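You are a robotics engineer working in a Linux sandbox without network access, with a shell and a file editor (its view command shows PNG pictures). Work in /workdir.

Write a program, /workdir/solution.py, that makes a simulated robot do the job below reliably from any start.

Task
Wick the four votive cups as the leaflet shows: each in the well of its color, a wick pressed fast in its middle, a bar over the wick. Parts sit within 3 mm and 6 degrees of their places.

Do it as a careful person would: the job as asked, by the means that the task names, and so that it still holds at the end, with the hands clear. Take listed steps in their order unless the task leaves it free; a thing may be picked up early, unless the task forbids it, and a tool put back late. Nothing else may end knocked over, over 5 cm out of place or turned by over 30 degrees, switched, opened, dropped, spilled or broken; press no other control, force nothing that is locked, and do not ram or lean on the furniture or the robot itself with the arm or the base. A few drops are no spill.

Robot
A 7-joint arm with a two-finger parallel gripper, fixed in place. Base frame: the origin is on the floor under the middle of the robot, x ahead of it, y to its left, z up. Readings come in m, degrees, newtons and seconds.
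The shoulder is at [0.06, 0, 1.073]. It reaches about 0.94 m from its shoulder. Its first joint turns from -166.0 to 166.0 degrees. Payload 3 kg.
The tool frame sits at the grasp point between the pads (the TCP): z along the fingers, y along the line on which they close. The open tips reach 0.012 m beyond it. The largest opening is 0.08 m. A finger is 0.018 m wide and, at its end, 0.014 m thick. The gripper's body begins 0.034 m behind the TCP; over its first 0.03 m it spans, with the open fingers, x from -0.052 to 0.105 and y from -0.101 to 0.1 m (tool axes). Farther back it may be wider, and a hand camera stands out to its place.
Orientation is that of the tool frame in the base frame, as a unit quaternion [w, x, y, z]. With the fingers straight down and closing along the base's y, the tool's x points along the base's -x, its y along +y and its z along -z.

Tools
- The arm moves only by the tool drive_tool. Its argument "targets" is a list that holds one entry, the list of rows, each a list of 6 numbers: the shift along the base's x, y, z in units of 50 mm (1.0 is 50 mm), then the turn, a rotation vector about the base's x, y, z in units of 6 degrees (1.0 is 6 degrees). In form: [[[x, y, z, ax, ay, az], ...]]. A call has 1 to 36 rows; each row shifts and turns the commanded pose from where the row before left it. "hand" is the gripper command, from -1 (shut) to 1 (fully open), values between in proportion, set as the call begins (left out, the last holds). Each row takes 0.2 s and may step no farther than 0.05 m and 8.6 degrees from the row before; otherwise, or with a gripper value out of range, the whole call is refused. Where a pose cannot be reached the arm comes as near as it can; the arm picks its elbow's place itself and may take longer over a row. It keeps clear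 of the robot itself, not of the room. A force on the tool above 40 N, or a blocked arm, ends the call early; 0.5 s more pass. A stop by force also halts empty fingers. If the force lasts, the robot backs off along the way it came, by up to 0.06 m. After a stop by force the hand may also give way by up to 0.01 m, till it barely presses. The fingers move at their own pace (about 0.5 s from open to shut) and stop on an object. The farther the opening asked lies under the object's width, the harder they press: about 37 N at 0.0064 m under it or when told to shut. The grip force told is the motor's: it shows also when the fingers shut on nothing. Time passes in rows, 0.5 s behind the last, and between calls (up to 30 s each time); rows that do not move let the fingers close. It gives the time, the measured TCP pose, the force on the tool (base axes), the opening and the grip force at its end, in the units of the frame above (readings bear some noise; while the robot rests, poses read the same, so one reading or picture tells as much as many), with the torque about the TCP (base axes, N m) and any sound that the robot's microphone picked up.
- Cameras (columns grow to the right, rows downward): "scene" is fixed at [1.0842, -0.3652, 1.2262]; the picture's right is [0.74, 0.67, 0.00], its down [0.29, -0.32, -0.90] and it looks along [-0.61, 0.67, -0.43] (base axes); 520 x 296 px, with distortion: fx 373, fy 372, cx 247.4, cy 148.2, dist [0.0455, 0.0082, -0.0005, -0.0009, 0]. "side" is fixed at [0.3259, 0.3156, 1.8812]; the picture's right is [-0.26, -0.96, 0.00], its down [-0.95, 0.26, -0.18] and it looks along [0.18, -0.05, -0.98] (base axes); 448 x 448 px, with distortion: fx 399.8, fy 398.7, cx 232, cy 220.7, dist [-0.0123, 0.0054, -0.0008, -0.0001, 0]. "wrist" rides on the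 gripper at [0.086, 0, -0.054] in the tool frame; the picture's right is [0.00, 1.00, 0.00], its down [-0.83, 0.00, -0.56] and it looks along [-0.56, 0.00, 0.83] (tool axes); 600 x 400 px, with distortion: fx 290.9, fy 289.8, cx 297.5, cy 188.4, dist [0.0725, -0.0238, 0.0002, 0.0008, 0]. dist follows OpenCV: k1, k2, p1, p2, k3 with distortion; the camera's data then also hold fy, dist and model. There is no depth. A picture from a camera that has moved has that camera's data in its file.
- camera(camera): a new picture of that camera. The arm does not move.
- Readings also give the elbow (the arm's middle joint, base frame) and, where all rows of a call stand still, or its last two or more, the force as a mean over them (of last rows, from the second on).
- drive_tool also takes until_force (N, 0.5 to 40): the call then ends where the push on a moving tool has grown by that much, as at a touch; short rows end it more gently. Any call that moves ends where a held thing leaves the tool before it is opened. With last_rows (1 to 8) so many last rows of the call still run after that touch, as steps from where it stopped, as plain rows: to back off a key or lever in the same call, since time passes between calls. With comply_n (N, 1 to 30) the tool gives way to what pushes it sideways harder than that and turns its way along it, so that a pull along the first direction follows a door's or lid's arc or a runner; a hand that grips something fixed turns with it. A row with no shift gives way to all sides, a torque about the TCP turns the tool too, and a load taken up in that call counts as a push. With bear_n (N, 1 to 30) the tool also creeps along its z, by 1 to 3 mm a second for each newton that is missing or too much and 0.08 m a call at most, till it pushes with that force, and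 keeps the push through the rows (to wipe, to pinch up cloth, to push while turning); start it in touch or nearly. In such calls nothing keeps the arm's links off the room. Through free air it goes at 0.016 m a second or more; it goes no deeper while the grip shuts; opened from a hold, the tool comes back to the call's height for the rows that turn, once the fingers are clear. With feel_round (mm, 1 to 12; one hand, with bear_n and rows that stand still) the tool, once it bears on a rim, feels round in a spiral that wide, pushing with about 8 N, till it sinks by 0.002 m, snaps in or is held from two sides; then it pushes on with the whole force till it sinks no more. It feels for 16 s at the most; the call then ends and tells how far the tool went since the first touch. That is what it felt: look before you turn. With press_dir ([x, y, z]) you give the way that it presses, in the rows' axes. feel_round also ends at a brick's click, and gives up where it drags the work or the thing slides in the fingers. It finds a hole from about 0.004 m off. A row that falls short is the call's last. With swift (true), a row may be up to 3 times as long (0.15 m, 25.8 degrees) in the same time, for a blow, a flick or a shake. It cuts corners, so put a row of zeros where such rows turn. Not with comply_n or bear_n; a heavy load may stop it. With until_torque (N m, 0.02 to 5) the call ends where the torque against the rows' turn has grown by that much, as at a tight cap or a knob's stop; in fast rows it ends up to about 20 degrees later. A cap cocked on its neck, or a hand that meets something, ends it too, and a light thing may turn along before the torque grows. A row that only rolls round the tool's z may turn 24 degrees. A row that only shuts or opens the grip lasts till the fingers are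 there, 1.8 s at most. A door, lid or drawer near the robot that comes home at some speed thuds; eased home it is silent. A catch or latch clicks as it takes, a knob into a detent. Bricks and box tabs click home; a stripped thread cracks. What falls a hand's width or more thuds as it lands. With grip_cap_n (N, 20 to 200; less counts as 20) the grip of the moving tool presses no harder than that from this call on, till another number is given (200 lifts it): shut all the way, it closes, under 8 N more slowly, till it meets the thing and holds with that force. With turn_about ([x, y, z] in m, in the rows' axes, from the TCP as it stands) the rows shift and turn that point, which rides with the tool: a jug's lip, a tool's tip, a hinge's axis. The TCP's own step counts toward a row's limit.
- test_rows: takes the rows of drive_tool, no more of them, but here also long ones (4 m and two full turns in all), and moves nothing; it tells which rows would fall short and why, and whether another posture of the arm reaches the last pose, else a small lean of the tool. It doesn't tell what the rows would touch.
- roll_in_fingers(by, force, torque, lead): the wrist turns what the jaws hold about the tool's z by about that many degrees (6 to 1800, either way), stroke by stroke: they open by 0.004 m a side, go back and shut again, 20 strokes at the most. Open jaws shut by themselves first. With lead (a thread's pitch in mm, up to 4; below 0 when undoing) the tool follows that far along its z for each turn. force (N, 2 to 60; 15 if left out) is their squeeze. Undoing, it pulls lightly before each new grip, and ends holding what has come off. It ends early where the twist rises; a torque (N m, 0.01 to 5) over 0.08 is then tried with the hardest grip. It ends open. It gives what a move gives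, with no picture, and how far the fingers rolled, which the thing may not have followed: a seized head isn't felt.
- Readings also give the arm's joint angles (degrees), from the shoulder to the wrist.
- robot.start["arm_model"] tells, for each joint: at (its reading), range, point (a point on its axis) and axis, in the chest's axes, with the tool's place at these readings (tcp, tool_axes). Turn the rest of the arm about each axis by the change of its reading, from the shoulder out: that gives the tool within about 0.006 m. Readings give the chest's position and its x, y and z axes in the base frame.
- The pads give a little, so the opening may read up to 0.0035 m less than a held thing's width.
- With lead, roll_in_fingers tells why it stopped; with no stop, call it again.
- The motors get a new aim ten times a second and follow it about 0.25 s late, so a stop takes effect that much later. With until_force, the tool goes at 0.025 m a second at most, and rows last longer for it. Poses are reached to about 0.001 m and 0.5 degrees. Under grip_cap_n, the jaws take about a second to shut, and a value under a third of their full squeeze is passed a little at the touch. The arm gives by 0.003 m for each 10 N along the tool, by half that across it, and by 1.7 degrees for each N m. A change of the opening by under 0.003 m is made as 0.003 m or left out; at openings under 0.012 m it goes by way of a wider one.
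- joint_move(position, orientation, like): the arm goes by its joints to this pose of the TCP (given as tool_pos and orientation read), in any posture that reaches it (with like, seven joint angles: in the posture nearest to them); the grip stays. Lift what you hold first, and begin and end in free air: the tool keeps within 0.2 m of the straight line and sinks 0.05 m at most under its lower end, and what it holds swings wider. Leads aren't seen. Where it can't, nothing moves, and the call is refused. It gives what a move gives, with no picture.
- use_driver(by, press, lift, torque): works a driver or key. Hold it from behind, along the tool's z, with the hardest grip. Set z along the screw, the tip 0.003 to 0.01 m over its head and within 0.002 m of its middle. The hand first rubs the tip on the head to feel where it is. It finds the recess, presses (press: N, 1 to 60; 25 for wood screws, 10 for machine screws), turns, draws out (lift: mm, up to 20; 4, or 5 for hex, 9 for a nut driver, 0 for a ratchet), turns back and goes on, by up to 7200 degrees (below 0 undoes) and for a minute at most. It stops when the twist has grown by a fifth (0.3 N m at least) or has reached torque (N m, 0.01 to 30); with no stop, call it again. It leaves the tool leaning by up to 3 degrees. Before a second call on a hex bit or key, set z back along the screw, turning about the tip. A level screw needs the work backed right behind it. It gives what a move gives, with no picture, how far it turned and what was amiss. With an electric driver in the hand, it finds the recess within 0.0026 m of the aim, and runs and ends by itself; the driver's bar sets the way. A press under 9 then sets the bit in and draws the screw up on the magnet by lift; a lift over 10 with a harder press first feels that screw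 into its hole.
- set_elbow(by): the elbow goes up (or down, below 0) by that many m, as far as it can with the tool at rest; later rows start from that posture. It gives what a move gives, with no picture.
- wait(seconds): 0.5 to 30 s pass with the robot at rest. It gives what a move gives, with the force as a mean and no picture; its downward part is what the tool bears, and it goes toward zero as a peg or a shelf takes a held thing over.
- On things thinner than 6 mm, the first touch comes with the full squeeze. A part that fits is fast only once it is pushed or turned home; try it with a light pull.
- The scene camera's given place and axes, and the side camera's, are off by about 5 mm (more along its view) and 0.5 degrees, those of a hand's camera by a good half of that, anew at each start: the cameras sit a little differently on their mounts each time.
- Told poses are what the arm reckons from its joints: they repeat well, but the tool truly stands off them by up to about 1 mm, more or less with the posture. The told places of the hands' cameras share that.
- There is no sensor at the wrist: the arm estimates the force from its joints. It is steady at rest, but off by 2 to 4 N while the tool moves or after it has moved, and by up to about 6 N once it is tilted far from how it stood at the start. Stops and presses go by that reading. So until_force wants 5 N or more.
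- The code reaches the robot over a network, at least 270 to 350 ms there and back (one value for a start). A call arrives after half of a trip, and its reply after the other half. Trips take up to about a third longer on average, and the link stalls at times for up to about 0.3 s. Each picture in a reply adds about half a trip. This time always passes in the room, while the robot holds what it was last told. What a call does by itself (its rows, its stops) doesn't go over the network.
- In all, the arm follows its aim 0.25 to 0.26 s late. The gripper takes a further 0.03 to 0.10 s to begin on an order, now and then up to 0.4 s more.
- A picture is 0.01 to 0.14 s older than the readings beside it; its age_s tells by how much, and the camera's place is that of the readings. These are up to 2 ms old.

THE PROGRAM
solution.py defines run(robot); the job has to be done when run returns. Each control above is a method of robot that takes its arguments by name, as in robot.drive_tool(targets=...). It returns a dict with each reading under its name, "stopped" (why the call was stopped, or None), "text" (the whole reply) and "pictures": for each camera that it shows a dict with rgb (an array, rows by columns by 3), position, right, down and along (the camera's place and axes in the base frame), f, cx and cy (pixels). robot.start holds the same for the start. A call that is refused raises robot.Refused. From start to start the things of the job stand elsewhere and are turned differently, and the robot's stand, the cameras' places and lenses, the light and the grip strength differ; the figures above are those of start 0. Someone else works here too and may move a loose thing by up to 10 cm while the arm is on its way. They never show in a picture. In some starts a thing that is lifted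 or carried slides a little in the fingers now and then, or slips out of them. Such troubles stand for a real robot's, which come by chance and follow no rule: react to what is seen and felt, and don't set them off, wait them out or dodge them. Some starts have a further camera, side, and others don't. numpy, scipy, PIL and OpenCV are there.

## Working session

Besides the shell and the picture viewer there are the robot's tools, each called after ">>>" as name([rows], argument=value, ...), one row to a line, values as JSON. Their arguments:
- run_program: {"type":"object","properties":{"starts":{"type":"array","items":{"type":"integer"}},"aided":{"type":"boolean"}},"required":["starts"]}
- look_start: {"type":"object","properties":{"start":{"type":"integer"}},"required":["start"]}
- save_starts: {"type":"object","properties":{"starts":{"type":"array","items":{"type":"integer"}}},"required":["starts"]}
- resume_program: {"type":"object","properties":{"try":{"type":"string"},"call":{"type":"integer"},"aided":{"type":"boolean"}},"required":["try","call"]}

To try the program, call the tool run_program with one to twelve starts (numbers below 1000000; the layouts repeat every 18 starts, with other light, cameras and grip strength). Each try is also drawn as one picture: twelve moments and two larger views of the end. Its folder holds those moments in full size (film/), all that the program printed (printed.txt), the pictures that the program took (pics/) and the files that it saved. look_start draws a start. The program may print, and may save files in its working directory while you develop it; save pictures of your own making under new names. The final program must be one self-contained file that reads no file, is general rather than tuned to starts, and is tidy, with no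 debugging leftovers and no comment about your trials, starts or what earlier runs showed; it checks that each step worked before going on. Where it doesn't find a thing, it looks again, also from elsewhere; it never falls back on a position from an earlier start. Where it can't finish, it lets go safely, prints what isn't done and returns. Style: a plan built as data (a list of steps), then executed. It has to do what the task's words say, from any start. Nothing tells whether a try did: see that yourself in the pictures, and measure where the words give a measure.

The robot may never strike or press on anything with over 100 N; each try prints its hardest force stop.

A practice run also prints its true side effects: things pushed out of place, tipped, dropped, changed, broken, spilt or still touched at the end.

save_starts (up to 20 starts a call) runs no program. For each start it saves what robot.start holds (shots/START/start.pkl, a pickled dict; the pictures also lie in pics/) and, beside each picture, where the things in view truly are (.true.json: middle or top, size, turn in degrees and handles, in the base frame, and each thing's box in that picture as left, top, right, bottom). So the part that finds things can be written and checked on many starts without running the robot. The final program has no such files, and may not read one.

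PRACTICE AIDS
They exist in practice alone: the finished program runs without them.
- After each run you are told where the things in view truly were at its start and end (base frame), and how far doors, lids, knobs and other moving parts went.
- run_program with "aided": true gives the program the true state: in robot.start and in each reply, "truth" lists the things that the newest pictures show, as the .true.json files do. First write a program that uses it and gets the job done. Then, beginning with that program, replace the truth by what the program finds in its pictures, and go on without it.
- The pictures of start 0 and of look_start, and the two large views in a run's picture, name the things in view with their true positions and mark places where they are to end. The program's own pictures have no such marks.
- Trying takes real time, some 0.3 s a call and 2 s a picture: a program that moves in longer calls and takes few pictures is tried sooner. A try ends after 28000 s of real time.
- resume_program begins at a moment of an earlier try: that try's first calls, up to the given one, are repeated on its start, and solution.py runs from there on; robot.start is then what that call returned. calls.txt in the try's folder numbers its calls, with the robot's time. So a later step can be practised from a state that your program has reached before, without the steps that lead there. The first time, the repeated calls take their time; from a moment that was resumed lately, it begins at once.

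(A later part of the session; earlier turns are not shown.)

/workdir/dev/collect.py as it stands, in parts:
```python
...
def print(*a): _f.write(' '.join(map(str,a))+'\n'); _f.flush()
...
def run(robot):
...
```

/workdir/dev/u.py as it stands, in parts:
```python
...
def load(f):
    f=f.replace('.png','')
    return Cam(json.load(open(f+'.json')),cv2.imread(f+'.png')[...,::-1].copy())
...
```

View /workdir/dev/a.png

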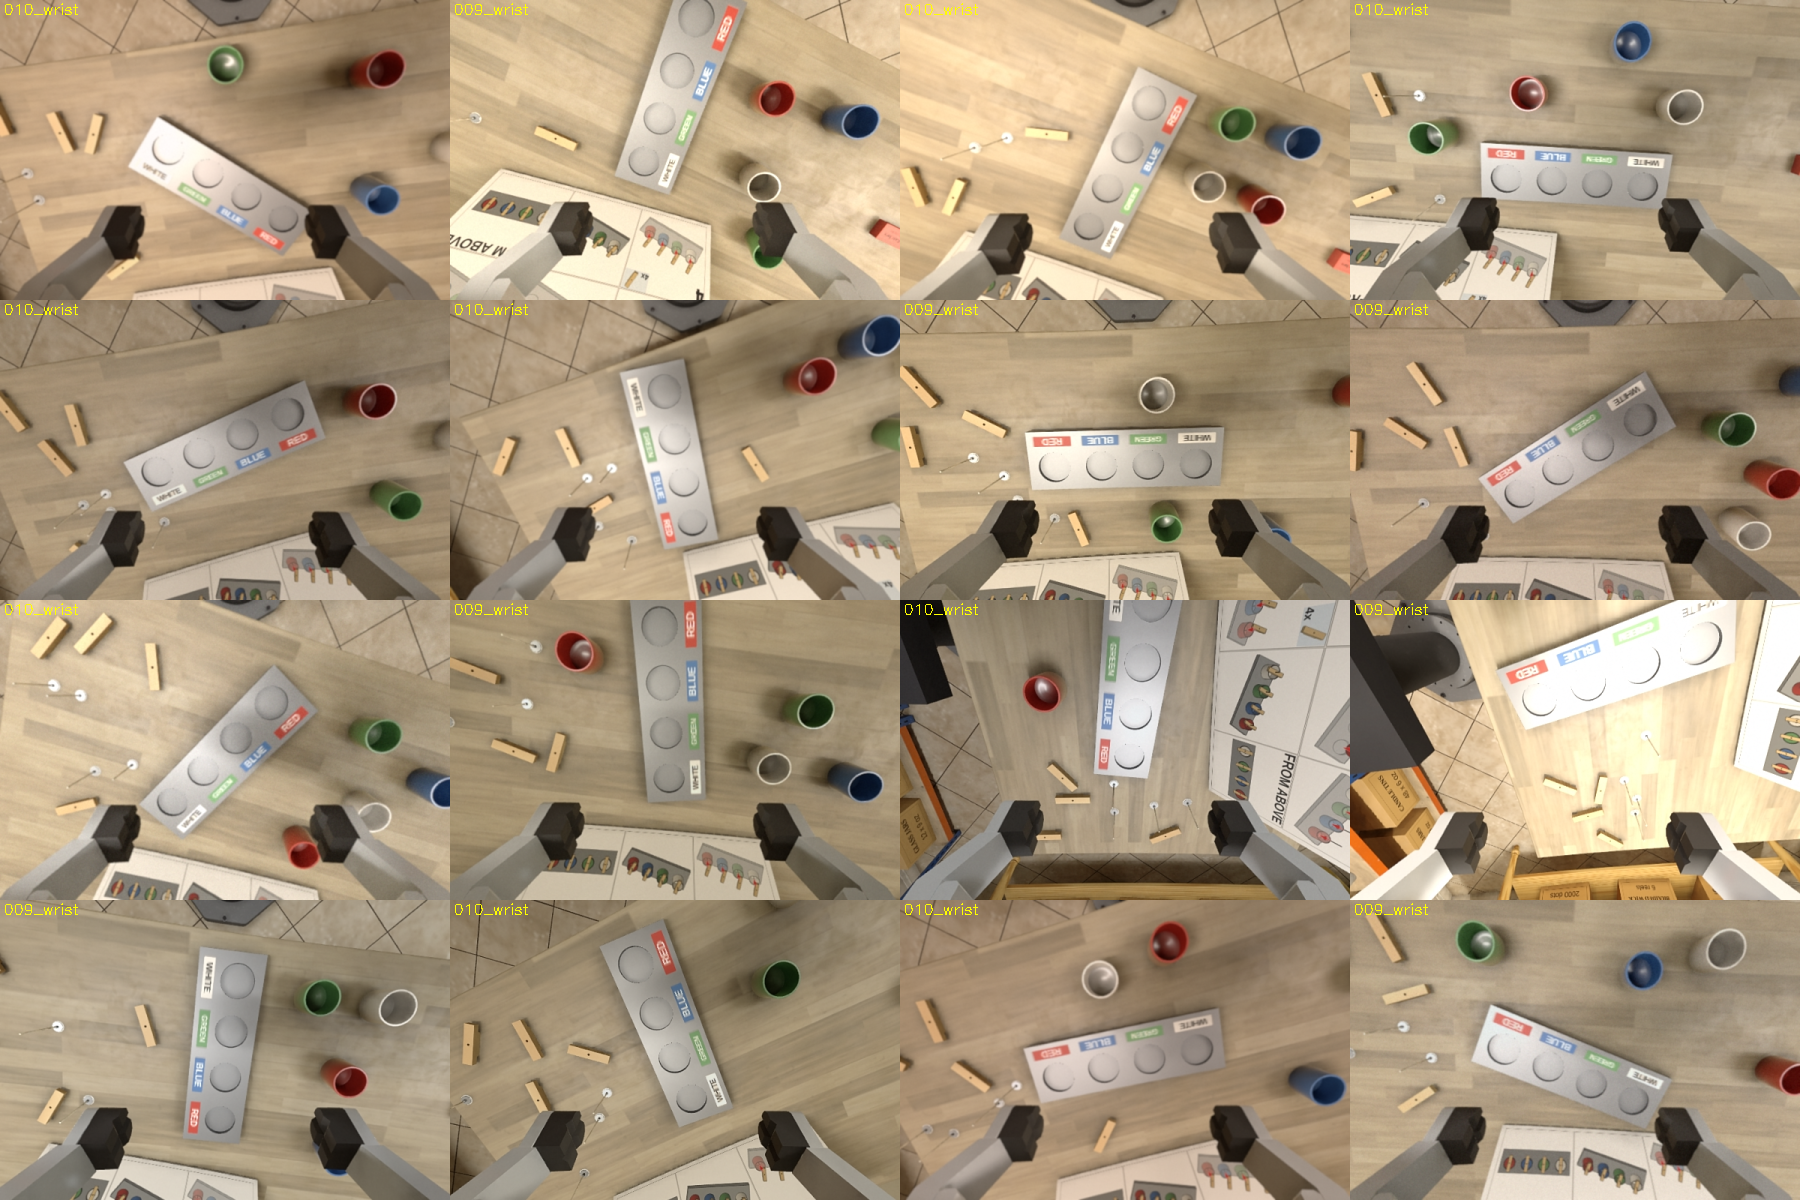

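```bash
cd /workdir; ls; ls dev runs | head -100; cat dev/u.py
```

```text
dev
pics
runs
shots
solution.py
start0
dev:
a.png
aided.py
b.png
base.py
collect.py
exp.py
exp2.py
exp3.py
exp4.py
exp5.py
exp6.py
head.py
m.py
m_scene.png
m_side.png
m_wrist.png
mont.py
stat.py
t1.py
t2.py
tr.py
u.py

runs:
002_start3
003_start3
004_start3
005_start3
006_start3
007_start3
008_start3
009_start3
010_start3
011_start3
012_start3
013_start3
014_start3
015_start20
015_start21
016_start20
016_start21
017_start20
018_start20
019_start20
020_start3
021_start3
022_start3
023_start3
024_start3
025_start3
026_start21
027_start21
028_start21
029_start21
030_start3
031_start21
032_start3
033_start36
033_start37
033_start38
033_start40
033_start41
033_start42
033_start43
033_start44
033_start45
034_start46
034_start47
034_start48
034_start49
034_start50
034_start51
034_start52
034_start53
import numpy as np, cv2, json, pickle, glob
np.set_printoptions(precision=4,suppress=True,linewidth=200)
class Cam:
    def __init__(s,d,rgb):
        s.p=np.array(d['position']); R=np.array([d['right'],d['down'],d['along']]).T
        U,_,V=np.linalg.svd(R); s.R=U@V
        s.f=np.array([d['f'],d['fy']]); s.c=np.array([d['cx'],d['cy']]); s.k=np.array(d['dist']); s.rgb=rgb
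    def proj(s,P):
        q=(np.asarray(P,float)-s.p)@s.R; x=q[...,0]/q[...,2]; y=q[...,1]/q[...,2]
        k1,k2,p1,p2,k3=s.k; r=x*x+y*y; g=1+k1*r+k2*r*r+k3*r**3
        return np.stack([x*g+2*p1*x*y+p2*(r+2*x*x),y*g+p1*(r+2*y*y)+2*p2*x*y],-1)*s.f+s.c
    def ortho(s,c,yaw,w,h,res):
        u=np.array([np.cos(np.radians(yaw)),np.sin(np.radians(yaw)),0]); v=np.array([u[1],-u[0],0])
        a,b=np.meshgrid(np.arange(-w/2,w/2,res),np.arange(-h/2,h/2,res))
        uv=s.proj(np.array(c)+a[...,None]*u+b[...,None]*v).astype(np.float32)
        return cv2.remap(s.rgb,uv[...,0],uv[...,1],cv2.INTER_CUBIC)
def load(f):
    f=f.replace('.png','')
    return Cam(json.load(open(f+'.json')),cv2.imread(f+'.png')[...,::-1].copy())
def save(f,im): cv2.imwrite(f,np.ascontiguousarray(im[...,::-1]))
def truth(s):
    th={}
    for f in glob.glob(f'shots/{s%18}/pics/*.true.json'):
        for t in json.load(open(f))['things']: th[(t['name'],tuple(t['centre']))]=t
    return list(th.values())
```

```bash
cd /workdir; cat dev/aided.py; cat dev/collect.py
```

```text
import numpy as np, json
from scipy.spatial.transform import Rotation as Rot
_f=open('out.txt','w')
def print(*a): _f.write(' '.join(map(str,a))+'\n'); _f.flush()
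SH=np.array([0.06,0,1.073])
def frame(h,t): return (Rot.from_euler('ZY',[h,-t],degrees=True).as_matrix())@np.diag([-1.,1,-1])
def polar(p): return np.hypot(p[0]-SH[0],p[1]), np.degrees(np.arctan2(p[1],p[0]-SH[0]))
def cart(r,az,z): return np.array([SH[0]+r*np.cos(np.radians(az)),r*np.sin(np.radians(az)),z])
def unit(h): return np.array([np.cos(np.radians(h)),np.sin(np.radians(h)),0])
class Arm:
    def __init__(s,robot):
        s.r=robot; s.last=robot.start; s.p=np.array(s.last['tool_pos']); s.h=0.; s.t=0.; s.log=[]; s.truth=list(robot.start['truth'])
    def go(s,p,h=None,t=None,step=0.045,hold=1,**kw):
        h=s.h if h is None else h; t=s.t if t is None else t; p=np.array(p,float)
        a=np.array([*polar(s.p),s.p[2],s.h,s.t]); b=np.array([*polar(p),p[2],h,t])
        n=int(max(1,np.ceil(np.linalg.norm(p-s.p)*1.1/step),np.ceil(np.hypot(h-s.h,t-s.t)/8)))
        Q=[a+(b-a)*i/n for i in range(n+1)]; rows=[]
        for u,v in zip(Q,Q[1:]):
            rows.append(list((cart(*v[:3])-cart(*u[:3]))/0.05)+list(Rot.from_matrix(frame(*v[3:])@frame(*u[3:]).T).as_rotvec(degrees=True)/6))
        rows+=[[0]*6]*hold
        while rows:
            s.last=s.r.drive_tool(targets=[rows[:36]],**kw); rows=rows[36:]
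        m=np.array(s.last['tool_pos']); s.h,s.t=h,t
        if s.last['stopped']: 
            s.p=np.array([p[0],p[1],m[2]]) if 'until_force' in kw else m
            if 'as much as was asked' not in s.last['stopped']: print('STOP',s.last['time_s'],s.last['stopped'])
        else: s.p=p if np.linalg.norm(m-p)<0.003 or kw.get('press') else m
        if 'heard' in s.last['text']: print('HEARD',s.last['time_s'],[x for x in s.last['text'].split('\n') if 'heard' in x])
        return s.last
    def up(s,z): s.go([s.p[0],s.p[1],z],step=0.03)
    def pic(s,tag):
        l={**s.last,**s.r.camera(camera='wrist')}
        s.log.append(dict(tag=tag,**{k:l[k] for k in('time_s','tool_pos','orientation','opening','joint angles','truth')}))
        json.dump(s.log,open('log.json','w'))
        return l
def near(l,name,p):
    ts=[t for t in l['truth'] if name in t['name']]
    ts.sort(key=lambda t:np.linalg.norm(np.array(t['centre'][:2])-p[:2]))
    return ts[0] if ts else None
def wrap(h,az,sym): return az+((h-az+sym/2)%sym-sym/2)
def run(robot):
    a=Arm(robot); things={}
    def note(l):
        for t in l['truth']: things[(t['name'],tuple(np.round(t['centre'],2)))]=t
    pl=near(robot.start,'plate',a.p); paz=polar(pl['centre'])[1]
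    azs=paz+np.arange(-55,56,22)
    if abs(polar(a.p)[1]-azs[0])>abs(polar(a.p)[1]-azs[-1]): azs=azs[::-1]
    for az in azs:
        a.go(cart(0.52,az,1.05),az,-20); note(a.pic('survey'))
    print('leaflet',[t for t in things.values() if t['name']=='leaflet'])
    c=np.array(pl['centre']); u=unit(pl['yaw']); v=unit(pl['yaw']+90)
    for rel,t,z in ((-90,-10,0.94),(0,0,0.92),(90,-25,0.94),(170,-10,0.95)):
        h=paz+rel; p=c-unit(h)*(z-0.70)*np.tan(np.radians(34+t))*0.9+unit(h)*0.07-unit(paz)*0.03; p[2]=z
        a.go(p,h,t); a.pic('plate')
    wells={k:c+u*d+v*0.0125 for k,d in zip(('white','green','blue','red'),(-.129,-.043,.043,.129))}
    a.go(cart(0.52,paz,0.95),paz,0)
    def lost(tag,l,name,ref):
        t=near(l,name,a.p)
        d=None if t is None else np.round((np.array(t['centre'])-l['tool_pos'])@frame(a.h,a.t)*1000,1)
        print('  ',tag,l['time_s'],'op',l['opening'],'inhand',d,t and t['tilt'])
        return None if d is None or np.linalg.norm(d)>60 else (np.array(t['centre'])-l['tool_pos'])*[1,1,0]
    def others(p): return [np.array(t['centre']) for t in things.values() if t['name']!='leaflet' and 'plate' not in t['name'] and np.linalg.norm(np.array(t['centre'][:2])-p[:2])>0.02]
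    def pick(name,p,z,hand,hov):
        az=polar(p)[1]
        a.go([p[0],p[1],0.91],az,0,hand=hand); l=a.pic('hover '+name); t=near(l,name,p)
        if t is None: print('gone',name); return
        if np.linalg.norm(np.array(t['centre'][:2])-p[:2])>0.004: print('MOVED',name,p,t['centre'],t['tilt'])
        p=np.array(t['centre'])
        if polar(p)[0]>0.785 or t['tilt']>5: print('far/tilted',name); return
        if 'bar' in name: h=wrap(t['yaw'],az,180)
        else:
            def clear(h): return min(min(np.linalg.norm((o-p-k*unit(h+90)*(hand+1)*0.025)[:2]) for o in others(p) for k in(-1,1)),0.06)
            h=max(az+np.array([0,20,-20,45,-45,70,-70]),key=clear)
        a.go([p[0],p[1],hov],h,0); l=a.pic('near '+name); t=near(l,name,p)
        if t is None or np.linalg.norm(np.array(t['centre'][:2])-p[:2])>0.003: print('MOVED late',name,t); a.up(0.91); return
        a.go([p[0],p[1],z],step=0.005,until_force=10)
        if a.last['stopped']: print('blocked',name); a.up(0.91); return
        a.go(a.p,hand=-1,hold=3); a.up(0.92)
        return lost('lifted '+name,a.pic('lifted '+name),name,p)
    done=[]
    for k,w in wells.items():
        t=[t for t in things.values() if k in t['name']][0]
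        if pick(k,np.array(t['centre']),0.781,1,0.84) is None: continue
        h=wrap(pl['yaw']+90,paz,180)
        a.go([w[0],w[1],0.92],h,0); a.go([w[0],w[1],0.83],step=0.03)
        d=lost('over',a.pic('over '+k),k,w)
        if d is None: a.up(0.92); continue
        a.go([*(w-d)[:2],0.808],step=0.01); a.pic('low '+k)
        a.go([*(w-d)[:2],0.785],step=0.002,until_force=6)
        if a.last['tool_pos'][2]>0.796:
            l=robot.drive_tool(targets=[[[0]*6]*2],bear_n=10,feel_round=4); a.p=np.array(l['tool_pos']); print('   felt',a.p)
        a.pic('seated '+k); a.go(a.p,hand=0.8,hold=3); a.up(0.90); t=near(a.pic('placed '+k),k,w); print('   placed',t); done.append(k)
    for kind in ('wick','bar'):
        src=[np.array(t['centre']) for t in things.values() if kind in t['name']]
        src.sort(key=lambda p:polar(p)[0]); ok=[]
        for k,p in zip(done,src):
            w=wells[k]
            if (pick(kind,p,0.807,-0.3,0.85) if kind=='wick' else pick(kind,p,0.7585,-0.1,0.85)) is None: a.up(0.92); continue
            h=wrap(pl['yaw']+90,paz,180)
            a.go([w[0],w[1],0.92],h,0); a.go([w[0],w[1],0.885 if kind=='wick' else 0.865],step=0.03)
            l=a.pic('over '+kind); d=lost('over',l,kind,w)
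            if d is None: a.up(0.92); continue
            w=np.array(near(l,k,w)['centre'])
            a.go([*(w-d)[:2],0.835 if kind=='wick' else 0.855],step=0.015); a.pic('low '+kind)
            a.go([*(w-d)[:2],0.812],step=0.002,until_force=6); print('   touch',a.last['tool_pos'][2])
            if kind=='wick':
                p0=a.p.copy()
                robot.drive_tool(targets=[[[0,0,-0.03,0,0,0]]*5+[[0]*6]*2+[[0,0,0.05,0,0,0]]*3]); a.pic('seated wick')
                a.go(p0+[0,0,0.0045],step=0.002); l=a.pic('pull wick'); print('   pull',near(l,k,w)['foot_top_z']); a.go(p0,step=0.002)
            else: a.pic('seated bar')
            a.go(a.p,hand=-0.3,hold=3); a.up(0.92 if kind=='wick' else 0.90); print('   placed',near(a.pic('placed '+kind),kind,w)); ok.append(k)
        done=ok
import numpy as np, json
from scipy.spatial.transform import Rotation as Rot
_f=open('out.txt','w')
def print(*a): _f.write(' '.join(map(str,a))+'\n'); _f.flush()
SH=np.array([0.06,0,1.073])
def frame(h,t): return (Rot.from_euler('ZY',[h,-t],degrees=True).as_matrix())@np.diag([-1.,1,-1])
def polar(p): return np.hypot(p[0]-SH[0],p[1]), np.degrees(np.arctan2(p[1],p[0]-SH[0]))
def cart(r,az,z): return np.array([SH[0]+r*np.cos(np.radians(az)),r*np.sin(np.radians(az)),z])
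def unit(h): return np.array([np.cos(np.radians(h)),np.sin(np.radians(h)),0])
class Arm:
    def __init__(s,robot):
        s.r=robot; s.last=robot.start; s.p=np.array(s.last['tool_pos']); s.h=0.; s.t=0.; s.log=[]; s.truth=list(robot.start['truth'])
    def go(s,p,h=None,t=None,step=0.045,hold=1,**kw):
        h=s.h if h is None else h; t=s.t if t is None else t; p=np.array(p,float)
        a=np.array([*polar(s.p),s.p[2],s.h,s.t]); b=np.array([*polar(p),p[2],h,t])
        n=int(max(1,np.ceil(np.linalg.norm(p-s.p)*1.1/step),np.ceil(np.hypot(h-s.h,t-s.t)/8)))
        Q=[a+(b-a)*i/n for i in range(n+1)]; rows=[]
        for u,v in zip(Q,Q[1:]):
            rows.append(list((cart(*v[:3])-cart(*u[:3]))/0.05)+list(Rot.from_matrix(frame(*v[3:])@frame(*u[3:]).T).as_rotvec(degrees=True)/6))
        rows+=[[0]*6]*hold
        while rows:
            s.last=s.r.drive_tool(targets=[rows[:36]],**kw); rows=rows[36:]
        m=np.array(s.last['tool_pos']); s.h,s.t=h,t
        if s.last['stopped']: 
            s.p=np.array([p[0],p[1],m[2]]) if 'until_force' in kw else m
            if 'as much as was asked' not in s.last['stopped']: print('STOP',s.last['time_s'],s.last['stopped'])
        else: s.p=p if np.linalg.norm(m-p)<0.003 or kw.get('press') else m
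        if 'heard' in s.last['text']: print('HEARD',s.last['time_s'],[x for x in s.last['text'].split('\n') if 'heard' in x])
        return s.last
    def up(s,z): s.go([s.p[0],s.p[1],z],step=0.03)
    def pic(s,tag):
        l={**s.last,**s.r.camera(camera='wrist')}
        s.log.append(dict(tag=tag,**{k:l[k] for k in('time_s','tool_pos','orientation','opening','joint angles','truth')}))
        json.dump(s.log,open('log.json','w'))
        return l
def near(l,name,p):
    ts=[t for t in l['truth'] if name in t['name']]
    ts.sort(key=lambda t:np.linalg.norm(np.array(t['centre'][:2])-p[:2]))
    return ts[0] if ts else None
def wrap(h,az,sym): return az+((h-az+sym/2)%sym-sym/2)

CAMP=np.array([0.086,0,-0.054]); CAMA=np.array([-0.5612,0,0.8277])
def reach(p,h,t):
    z=frame(h,t)[:,2]; d=SH-(p-0.21*z); al=d@z; return np.hypot(al,np.linalg.norm(d-al*z)-0.088)
def run(robot):
    a=Arm(robot); things={}
    def note(l):
        for t in l['truth']: things[(t['name'],tuple(np.round(t['centre'],2)))]=t
    sc=robot.start['pictures']['scene']; P,A=np.array(sc['position']),np.array(sc['along']); mid=polar(P+A*(0.74-P[2])/A[2])[1]
    pl=near(robot.start,'plate',a.p); paz=polar(pl['centre'])[1]; print('mid',mid,'plate',paz,'start',polar(a.p),a.p)
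    azs=paz+np.arange(-60,61,20)
    if abs(polar(a.p)[1]-azs[0])>abs(polar(a.p)[1]-azs[-1]): azs=azs[::-1]
    for az in azs:
        a.go(cart(0.56,az,1.06),az,-22); note(a.pic('survey'))
    c=np.array(pl['centre'])
    for rel,d in ((180,0.27),(90,0.24),(0,0.24),(-90,0.27)):
        h=paz+rel
        for t in ((-34,-20,-10,0) if rel==180 else (-10,0,10) if rel==0 else (-20,-10,0)):
            R=frame(h,t); p=c-unit(paz)*0.04-d*R@CAMA-R@CAMP
            if reach(p,h,t)<0.70: break
        a.go([*p[:2],max(p[2],0.93)],h,t); a.pic('plate')
    a.go(cart(0.52,paz,0.97),paz,0)
    for kind in ('white','wick','bar'):
        ts=sorted([t for t in things.values() if kind in t['name']],key=lambda t:polar(t['centre'])[0]); r,az=polar(ts[len(ts)//2]['centre'])
        a.go(cart(min(r,0.68),az,0.92),az,0); a.pic('hover')
        a.go(cart(0.55,az,0.93),hold=0)
```

```bash
cd /workdir; cat dev/head.py; ls runs/034_start47 runs/034_start47/pics runs/034_start46/pics; python3 -c "
import json
L=json.load(open('runs/034_start47/log.json'))
for l in L: print(l['tag'],l['time_s'],l['tool_pos'],len(l['truth']))
print(json.dumps(L[3]['truth'],indent=0)[:3000])
"; cat runs/034_start47/pics/*wrist.json | head -c 900
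```

```text
import numpy as np, json
from scipy.spatial.transform import Rotation as Rot
SH=np.array([0.06,0,1.073])
def frame(h,t): return (Rot.from_euler('ZY',[h,-t],degrees=True).as_matrix())@np.diag([-1.,1,-1])
def polar(p): return np.hypot(p[0]-SH[0],p[1]), np.degrees(np.arctan2(p[1],p[0]-SH[0]))
def cart(r,az,z): return np.array([SH[0]+r*np.cos(np.radians(az)),r*np.sin(np.radians(az)),z])
def unit(h): return np.array([np.cos(np.radians(h)),np.sin(np.radians(h)),0])
class Arm:
    def __init__(s,robot):
        s.r=robot; s.last=robot.start; s.p=np.array(s.last['tool_pos']); q=s.last['orientation']; R=Rot.from_quat(q[1:]+q[:1]).as_matrix(); s.h=np.degrees(np.arctan2(-R[1,0],-R[0,0])); s.t=0.; s.log=[]; s.go(s.p); s.last=robot.drive_tool(targets=[[[0,0,0,*(Rot.from_matrix(frame(s.h,0)@R.T).as_rotvec(degrees=True)/6)]]])
    def go(s,p,h=None,t=None,step=0.045,hold=1,**kw):
        h=s.h if h is None else h; t=s.t if t is None else t; p=np.array(p,float)
        a=np.array([*polar(s.p),s.p[2],s.h,s.t]); b=np.array([*polar(p),p[2],h,t])
        n=int(max(1,np.ceil(np.linalg.norm(p-s.p)*1.1/step),np.ceil(np.hypot(h-s.h,t-s.t)/8)))
        Q=[a+(b-a)*i/n for i in range(n+1)]; rows=[]
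        for u,v in zip(Q,Q[1:]):
            rows.append(list((cart(*v[:3])-cart(*u[:3]))/0.05)+list(Rot.from_matrix(frame(*v[3:])@frame(*u[3:]).T).as_rotvec(degrees=True)/6))
        rows+=[[0]*6]*hold
        while rows:
            s.last=s.r.drive_tool(targets=[rows[:36]],**kw); rows=rows[36:]
        m=np.array(s.last['tool_pos']); s.h,s.t=h,t
        if s.last['stopped']: 
            s.p=np.array([p[0],p[1],m[2]]) if 'until_force' in kw else m
            if 'as much as was asked' not in s.last['stopped']: print('STOP',s.last['time_s'],s.last['stopped'])
        else: s.p=p if np.linalg.norm(m-p)<0.003 or kw.get('press') else m
        if 'heard' in s.last['text']: print('HEARD',s.last['time_s'],[x for x in s.last['text'].split('\n') if 'heard' in x])
        return s.last
    def up(s,z): s.go([s.p[0],s.p[1],z],step=0.03)
    def pic(s,tag):
        l={**s.last,**s.r.camera(camera='wrist')}
        s.log.append(dict(tag=tag,**{k:l[k] for k in('time_s','tool_pos','orientation','opening','joint angles','truth')}))
        json.dump(s.log,open('log.json','w'))
        return l
def near(l,name,p):
    ts=[t for t in l['truth'] if name in t['name']]
    ts.sort(key=lambda t:np.linalg.norm(np.array(t['centre'][:2])-p[:2]))
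    return ts[0] if ts else None
def wrap(h,az,sym): return az+((h-az+sym/2)%sym-sym/2)

def probe(a,k,w):
    h=a.h
    a.go([w[0],w[1],0.90],h,0,hand=0.85); a.go([w[0],w[1],0.804],step=0.02); a.go(a.p,hand=-1,hold=3); a.up(0.90)
    p=cart(0.60,polar(w)[1],1.05)
    a.go(p); out=[]
    for t in (40,75,110):
        a.go(p,h,t); l=a.pic('tip'); c=near(l,k,a.p); wk=near(l,'wick',a.p); out.append((c['tilt'],wk and wk['tilt']))
        if wk is None or abs(wk['tilt']-c['tilt'])>8: break
    a.go(p,h,0); print('PROBE',k,out)
    a.go([w[0],w[1],0.90]); a.up(0.825); a.go([w[0],w[1],0.801],step=0.002,until_force=6); a.go(a.p,hand=0.8,hold=3); a.up(0.92)
def rel(a,d,n=1,hold=2,**kw):
    a.last=a.r.drive_tool(targets=[[list(np.array(d)/n/0.05)+[0,0,0]]*n+[[0]*6]*hold],**kw)
    a.p=a.p+d
def bring(a,p,w):
    h=a.h
    a.go([p[0],p[1],0.92],h,0,hand=-0.3); a.go([p[0],p[1],0.807],step=0.02); a.go(a.p,hand=-1,hold=3); a.up(0.92)
    a.go([w[0],w[1],0.92]); a.up(0.885); l=a.pic('o'); d=np.array(near(l,'wick',a.p)['centre'])-l['tool_pos']; c=np.array(near(l,'cup',a.p)['centre'])
    a.go([*(c-d)[:2],0.836],step=0.015); return -d[2]+0.7955
def qprobe(a,k,w):
    h=a.h; w=np.array(near(a.pic('q'),k,np.array(w))['centre'])
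    a.go([w[0],w[1],0.87],h,0,hand=0.85); a.go([w[0],w[1],0.804],step=0.02); a.go(a.p,hand=-1,hold=3); a.up(0.90)
    a.go([w[0],w[1],0.92],h,44); l=a.pic('tip'); c=near(l,k,a.p); wk=near(l,'wick',a.p); ok=abs(wk['tilt']-c['tilt'])<8
    a.go([w[0],w[1],0.90],h,0); a.up(0.825); l=a.pic('x'); d=np.array(near(l,k,a.p)['centre'])-l['tool_pos']
    a.go([*(w-d)[:2],0.815],step=0.004); a.go([*a.p[:2],0.795],step=0.002,until_force=5)
    if a.last['tool_pos'][2]>0.808: a.last=a.r.drive_tool(targets=[[[0]*6]*2],bear_n=8,feel_round=4); a.p=np.array(a.last['tool_pos'])
    a.go(a.p,hand=0.8,hold=3); a.up(0.87); l=a.pic('x')
    print('   PROBE',k,'BONDED' if ok else 'loose',near(l,k,a.p)['centre'],near(l,'wick',a.p)['centre'],near(l,'wick',a.p)['tilt'])
    return ok
runs/034_start46/pics:
000_scene.json
000_scene.png
000_side.json
000_side.png
000_wrist.json
000_wrist.png
002_wrist.json
002_wrist.png
004_wrist.json
004_wrist.png
007_wrist.json
007_wrist.png
009_wrist.json
009_wrist.png
012_wrist.json
012_wrist.png
014_wrist.json
014_wrist.png
016_wrist.json
016_wrist.png
020_wrist.json
020_wrist.png
022_wrist.json
022_wrist.png
025_wrist.json
025_wrist.png
027_wrist.json
027_wrist.png
031_wrist.json
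031_wrist.png
035_wrist.json
035_wrist.png
038_wrist.json
038_wrist.png

runs/034_start47:
calls.txt
film
film.png
log.json
out.txt
pics
printed.txt
solution.py

runs/034_start47/pics:
000_scene.json
000_scene.png
000_side.json
000_side.png
000_wrist.json
000_wrist.png
002_wrist.json
002_wrist.png
005_wrist.json
005_wrist.png
007_wrist.json
007_wrist.png
010_wrist.json
010_wrist.png
012_wrist.json
012_wrist.png
015_wrist.json
015_wrist.png
017_wrist.json
017_wrist.png
020_wrist.json
020_wrist.png
022_wrist.json
022_wrist.png
025_wrist.json
025_wrist.png
027_wrist.json
027_wrist.png
031_wrist.json
031_wrist.png
035_wrist.json
035_wrist.png
038_wrist.json
038_wrist.png
survey 4.5 [-0.2203, 0.4361, 1.0732] 15
survey 6.6 [-0.2461, 0.469, 1.0603] 15
survey 9.2 [-0.0674, 0.5451, 1.0605] 14
survey 11.7 [0.1275, 0.5561, 1.0603] 14
survey 14.4 [0.3132, 0.5001, 1.0603] 14
survey 17.1 [0.4691, 0.3833, 1.0601] 13
survey 19.8 [0.575, 0.2204, 1.0604] 13
plate 27.5 [0.1189, 0.4924, 0.93] 14
plate 31.4 [0.1205, 0.533, 0.9295] 14
plate 35.3 [0.1206, 0.5103, 0.9302] 14
plate 38.8 [0.1199, 0.5276, 0.9312] 14
hover 45.1 [-0.0709, 0.4158, 0.9199] 15
hover 50.5 [0.3793, 0.6002, 0.92] 14
hover 54.6 [0.4767, 0.377, 0.9199] 13
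[
{
"name": "pouring plate",
"centre": [
0.128,
0.572,
0.75
],
"size": [
0.35,
0.11,
0.02
],
"yaw": -6.0,
"tilt": 0,
"foot_top_z": [
0.74,
0.76
]
},
{
"name": "white votive cup",
"centre": [
-0.071,
0.416,
0.766
],
"size": [
0.056,
0.056,
0.052
],
"yaw": -59.0,
"tilt": 0,
"foot_top_z": [
0.74,
0.792
]
},
{
"name": "votive wick",
"centre": [
0.335,
0.539,
0.777
],
"size": [
0.02,
0.02,
0.075
],
"yaw": 8.0,
"tilt": 0,
"foot_top_z": [
0.74,
0.815
]
},
{
"name": "centering bar",
"centre": [
0.312,
0.434,
0.747
],
"size": [
0.074,
0.016,
0.014
],
"yaw": -142.0,
"tilt": 0,
"foot_top_z": [
0.74,
0.754
]
},
{
"name": "green votive cup",
"centre": [
-0.122,
0.599,
0.766
],
"size": [
0.056,
0.056,
0.052
],
"yaw": -139.0,
"tilt": 0,
"foot_top_z": [
0.74,
0.792
]
},
{
"name": "votive wick",
"centre": [
0.413,
0.54,
0.777
],
"size": [
0.02,
0.02,
0.075
],
"yaw": -149.0,
"tilt": 0,
"foot_top_z": [
0.74,
0.815
]
},
{
"name": "centering bar",
"centre": [
0.369,
0.45,
0.747
],
"size": [
0.074,
0.016,
0.014
],
"yaw": 90.0,
"tilt": 0,
"foot_top_z": [
0.74,
0.754
]
},
{
"name": "blue votive cup",
"centre": [
-0.252,
0.621,
0.766
],
"size": [
0.056,
0.056,
0.052
],
"yaw": 95.0,
"tilt": 0,
"foot_top_z": [
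0.74,
0.792
]
},
{
"name": "votive wick",
"centre": [
0.384,
0.703,
0.777
],
"size": [
0.02,
0.02,
0.075
],
"yaw": 6.0,
"tilt": 0,
"foot_top_z": [
0.74,
0.815
]
},
{
"name": "centering bar",
"centre": [
0.474,
0.659,
0.747
],
"size": [
0.074,
0.016,
0.014
],
"yaw": -62.0,
"tilt": 0,
"foot_top_z": [
0.74,
0.754
]
},
{
"name": "red votive cup",
"centre": [
0.131,
0.432,
0.766
],
"size": [
0.056,
0.056,
0.052
],
"yaw": -148.0,
"tilt": 0,
"foot_top_z": [
0.74,
0.792
]
},
{
"name": "votive wick",
"centre": [
0.394,
0.629,
0.777
],
"size": [
0.02,
0.02,
0.075
],
"yaw": 15.0,
"tilt": 0,
"foot_top_z": [
0.74,
0.815
]
},
{
"name": "centering bar",
"centre": [
0.476,
0.377,
0.747
],
"size": [
0.074,
0.016,
0.014
],
"yaw": 91.0,
"tilt": 0,
"foot_top_z": [
0.74,
0.754
]
},
{
"name": "leaflet",
"centre": [
0.124,
0.81,
0.873
],
"size": [
0.42,
0.193,
0.265
],
"yaw": 8.0,
"tilt": 0,
"foot_top_z": [
0.74,
1.005
]
}
]
{"position": [-0.1755, 0.4649, 1.1368], "right": [0.0005, 1.0, 0.0003], "down": [0.8264, -0.0006, 0.5631], "along": [0.5631, -0.0001, -0.8264], "f": 290.9, "cx": 297.5, "cy": 188.4, "fy": 289.8, "dist": [0.0725, -0.0238, 0.0002, 0.0008, 0], "model": "radial", "age_s": 0.031}{"position": [-0.2579, 0.3695, 1.1401], "right": [-0.8686, 0.4954, 0.0044], "down": [0.4507, 0.7865, 0.4225], "along": [0.2059, 0.369, -0.9064], "f": 290.9, "cx": 297.5, "cy": 188.4, "fy": 289.8, "dist": [0.0725, -0.0238, 0.0002, 0.0008, 0], "model": "radial", "age_s": 0.037}{"position": [-0.3047, 0.4196, 1.1276], "right": [-0.6445, 0.7646, -0.0004], "down": [0.6942, 0.5854, 0.4189], "along": [0.3205, 0.2697, -0.908], "f": 290.9, "cx": 297.5, "cy": 188.4, "fy": 289.8, "dist": [0.0725, -0.0238, 0.0002, 0.0008, 0], "model": "radial", "age_s": 0.049}{"position": [-0.1396, 0.5182, 1.1271], "right": [-0.351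, 0.9364, 0.0038
```

```bash
cd /workdir; cat runs/034_start47/out.txt; head -c 1500 runs/034_start47/calls.txt; for d in runs/033_* runs/034_*; do echo $d $(cat $d/out.txt | tr '\n' ' '); done; python3 -c "
import json
L=json.load(open('runs/034_start47/log.json'))
for l in L: print(l['tag'],l['joint angles'])
"
```

```text
mid 94.2123016276285 plate 83.22043205485005 start (np.float64(0.4877211703422356), np.float64(107.7513848727957)) [-0.0887  0.4645  1.083 ]
1 4.5 s drive_tool
2 4.8 s camera
3 6.6 s drive_tool
4 6.9 s camera
5 9.2 s drive_tool
6 9.6 s camera
7 11.7 s drive_tool
8 12.1 s camera
9 14.4 s drive_tool
10 14.7 s camera
11 17.1 s drive_tool
12 17.4 s camera
13 19.8 s drive_tool
14 20.1 s camera
15 27.5 s drive_tool
16 27.8 s camera
17 31.4 s drive_tool
18 31.7 s camera
19 35.3 s drive_tool
20 35.6 s camera
21 38.8 s drive_tool
22 39.1 s camera
23 42.7 s drive_tool
24 45.1 s drive_tool
25 45.4 s camera
26 47.0 s drive_tool
27 50.5 s drive_tool
28 50.8 s camera
29 52.6 s drive_tool
30 54.6 s drive_tool
31 54.9 s camera
32 56.1 s drive_tool
runs/033_start36 mid 61.29407462300174 plate 36.90371043596595 start (np.float64(0.5278299915692553), np.float64(60.302242468321204)) [0.3215 0.4585 1.0718]
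runs/033_start37 mid 90.1579998229562 plate 71.0998239663883 start (np.float64(0.4738611294461701), np.float64(-2.5278933101169376)) [ 0.5334 -0.0209 1.0719]
runs/033_start38 mid 48.63456836866079 plate 66.89587894652091 start (np.float64(0.49074691033158835), np.float64(38.17296448349188)) [0.4458 0.3033 1.0134]
runs/033_start40 mid 94.0047513848532 plate 94.19766835716094 start (np.float64(0.4261825078531497), np.float64(69.34954499106966)) [0.2103 0.3988 0.9956]
runs/033_start41 mid 84.5609450799035 plate 79.8753283446022 start (np.float64(0.5176613661458618), np.float64(69.47504520917028)) [0.2415 0.4848 0.9882]
runs/033_start42 mid 104.32409963924869 plate 71.01330958516552 start (np.float64(0.37953468879668956), np.float64(97.00705076150071)) [0.0137 0.3767 0.9938]
runs/033_start43 mid 59.350601803660744 plate 43.434218253742415 start (np.float64(0.39134693048495983), np.float64(2.0354800840986558)) [0.4511 0.0139 1.0752]
runs/033_start44 mid 59.38882146416712 plate 89.05304855322653 start (np.float64(0.43545343034588674), np.float64(35.68298565881771)) [0.4137 0.254 1.0378]
runs/033_start45 mid 41.4813728623829 plate 62.979243627810284 start (np.float64(0.4331353714486962), np.float64(31.451513214541638)) [0.4295 0.226 0.9879]
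runs/034_start46 mid 51.07637234824097 plate 52.86907555179051 start (np.float64(0.5005900618270404), np.float64(-12.928559429439288)) [ 0.5479 -0.112 1.059 ]
runs/034_start47 mid 94.2123016276285 plate 83.22043205485005 start (np.float64(0.4877211703422356), np.float64(107.7513848727957)) [-0.0887 0.4645 1.083 ]
runs/034_start48 mid 78.49063523870367 plate 94.06588229871862 start (np.float64(0.4270677932132087), np.float64(110.00488457936137)) [-0.0861 0.4013 1.0156]
runs/034_start49 mid 31.975983840923597 plate 52.5287912259001 start (np.float64(0.40693218108181123), np.float64(-3.437565666582954)) [ 0.4662 -0.0244 1.0404]
runs/034_start50 mid 78.82341896728627 plate 63.47999266546065 start (np.float64(0.5061564679029599), np.float64(80.28644742097065)) [0.1454 0.4989 1.074 ]
runs/034_start51 mid 56.75927793039438 plate 73.79927700352755 start (np.float64(0.5184208714934228), np.float64(48.487612613322256)) [0.4036 0.3882 1.0372]
runs/034_start52 mid 62.71328314954486 plate 92.7905103166091 start (np.float64(0.5221046351067954), np.float64(53.371531139631685)) [0.3715 0.419 1.0788]
runs/034_start53 mid 100.03570489815588 plate 79.85036890689653 start (np.float64(0.41106155256846877), np.float64(86.28976878469872)) [0.0866 0.4102 1.0311]
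survey [151.7, -3.0, -31.1, 120.6, 7.2, 66.5, 57.1]
survey [149.8, 4.1, -30.0, 115.6, 12.8, 63.2, 73.8]
survey [135.1, 4.2, -35.3, 115.7, 13.0, 63.0, 73.1]
survey [120.0, 4.7, -40.5, 115.5, 13.8, 63.3, 72.8]
survey [105.5, 5.2, -46.1, 115.5, 14.6, 63.4, 72.4]
survey [96.3, 6.9, -57.6, 115.1, 16.7, 64.2, 70.7]
survey [85.9, 9.1, -67.9, 115.2, 19.3, 64.6, 68.9]
plate [104.5, 0.7, -21.3, 145.4, -24.2, 22.6, -74.9]
plate [104.0, 14.3, -21.3, 121.6, 7.2, 54.5, -12.0]
plate [104.6, 3.8, -21.7, 140.7, 24.3, 26.7, 61.1]
plate [159.3, 23.4, -74.3, 135.2, 41.9, 34.7, 118.3]
hover [142.4, -8.3, -33.1, 159.4, 32.0, 9.4, 26.6]
hover [99.6, 34.7, -42.0, 108.0, 57.7, 37.3, 15.8]
hover [97.8, 19.2, -54.6, 132.4, 60.1, 27.9, 8.7]
```

```bash
cd /workdir; cat dev/m.py; cat > dev/ds.py <<'E'
import json,glob,numpy as np,cv2
def entries(run):
    L=json.load(open(run+'/log.json')); fs=sorted(f for f in glob.glob(run+'/pics/*_wrist.png') if '/000_' not in f)
    assert len(L)==len(fs),(run,len(L),len(fs))
    for l,f in zip(L,fs): l['file']=f
    return L
def picture(f):
    d=json.load(open(f.replace('.png','.json'))); d['rgb']=cv2.imread(f)[...,::-1].copy(); return d
RUNS=sorted(glob.glob('runs/033_*')+glob.glob('runs/034_*')+glob.glob('runs/016_*'))
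E
python3 - <<'E'
import sys; sys.path.insert(0,'dev')
from ds import *
L=entries('runs/033_start36')
fs=[l['file'] for l in L]
import subprocess
subprocess.run(['python3','dev/m.py','dev/a.png','3','1']+[fs[i] for i in (1,2,3,4,5,7,8,11,12)])
E
```

```text
import sys,cv2,numpy as np
# m.py out cols scale files...
out,cols,sc=sys.argv[1],int(sys.argv[2]),float(sys.argv[3])
ims=[]
for f in sys.argv[4:]:
    im=cv2.imread(f); im=cv2.resize(im,None,fx=sc,fy=sc,interpolation=cv2.INTER_CUBIC if sc>1 else cv2.INTER_AREA)
    cv2.putText(im,f.split('/')[-1][:-4],(3,14),0,0.5,(0,255,255),1); ims.append(im)
H=max(i.shape[0] for i in ims);W=max(i.shape[1] for i in ims)
ims=[cv2.copyMakeBorder(i,0,H-i.shape[0],0,W-i.shape[1],0) for i in ims]
while len(ims)%cols: ims.append(ims[0]*0)
cv2.imwrite(out,np.vstack([np.hstack(ims[i:i+cols]) for i in range(0,len(ims),cols)]))
```

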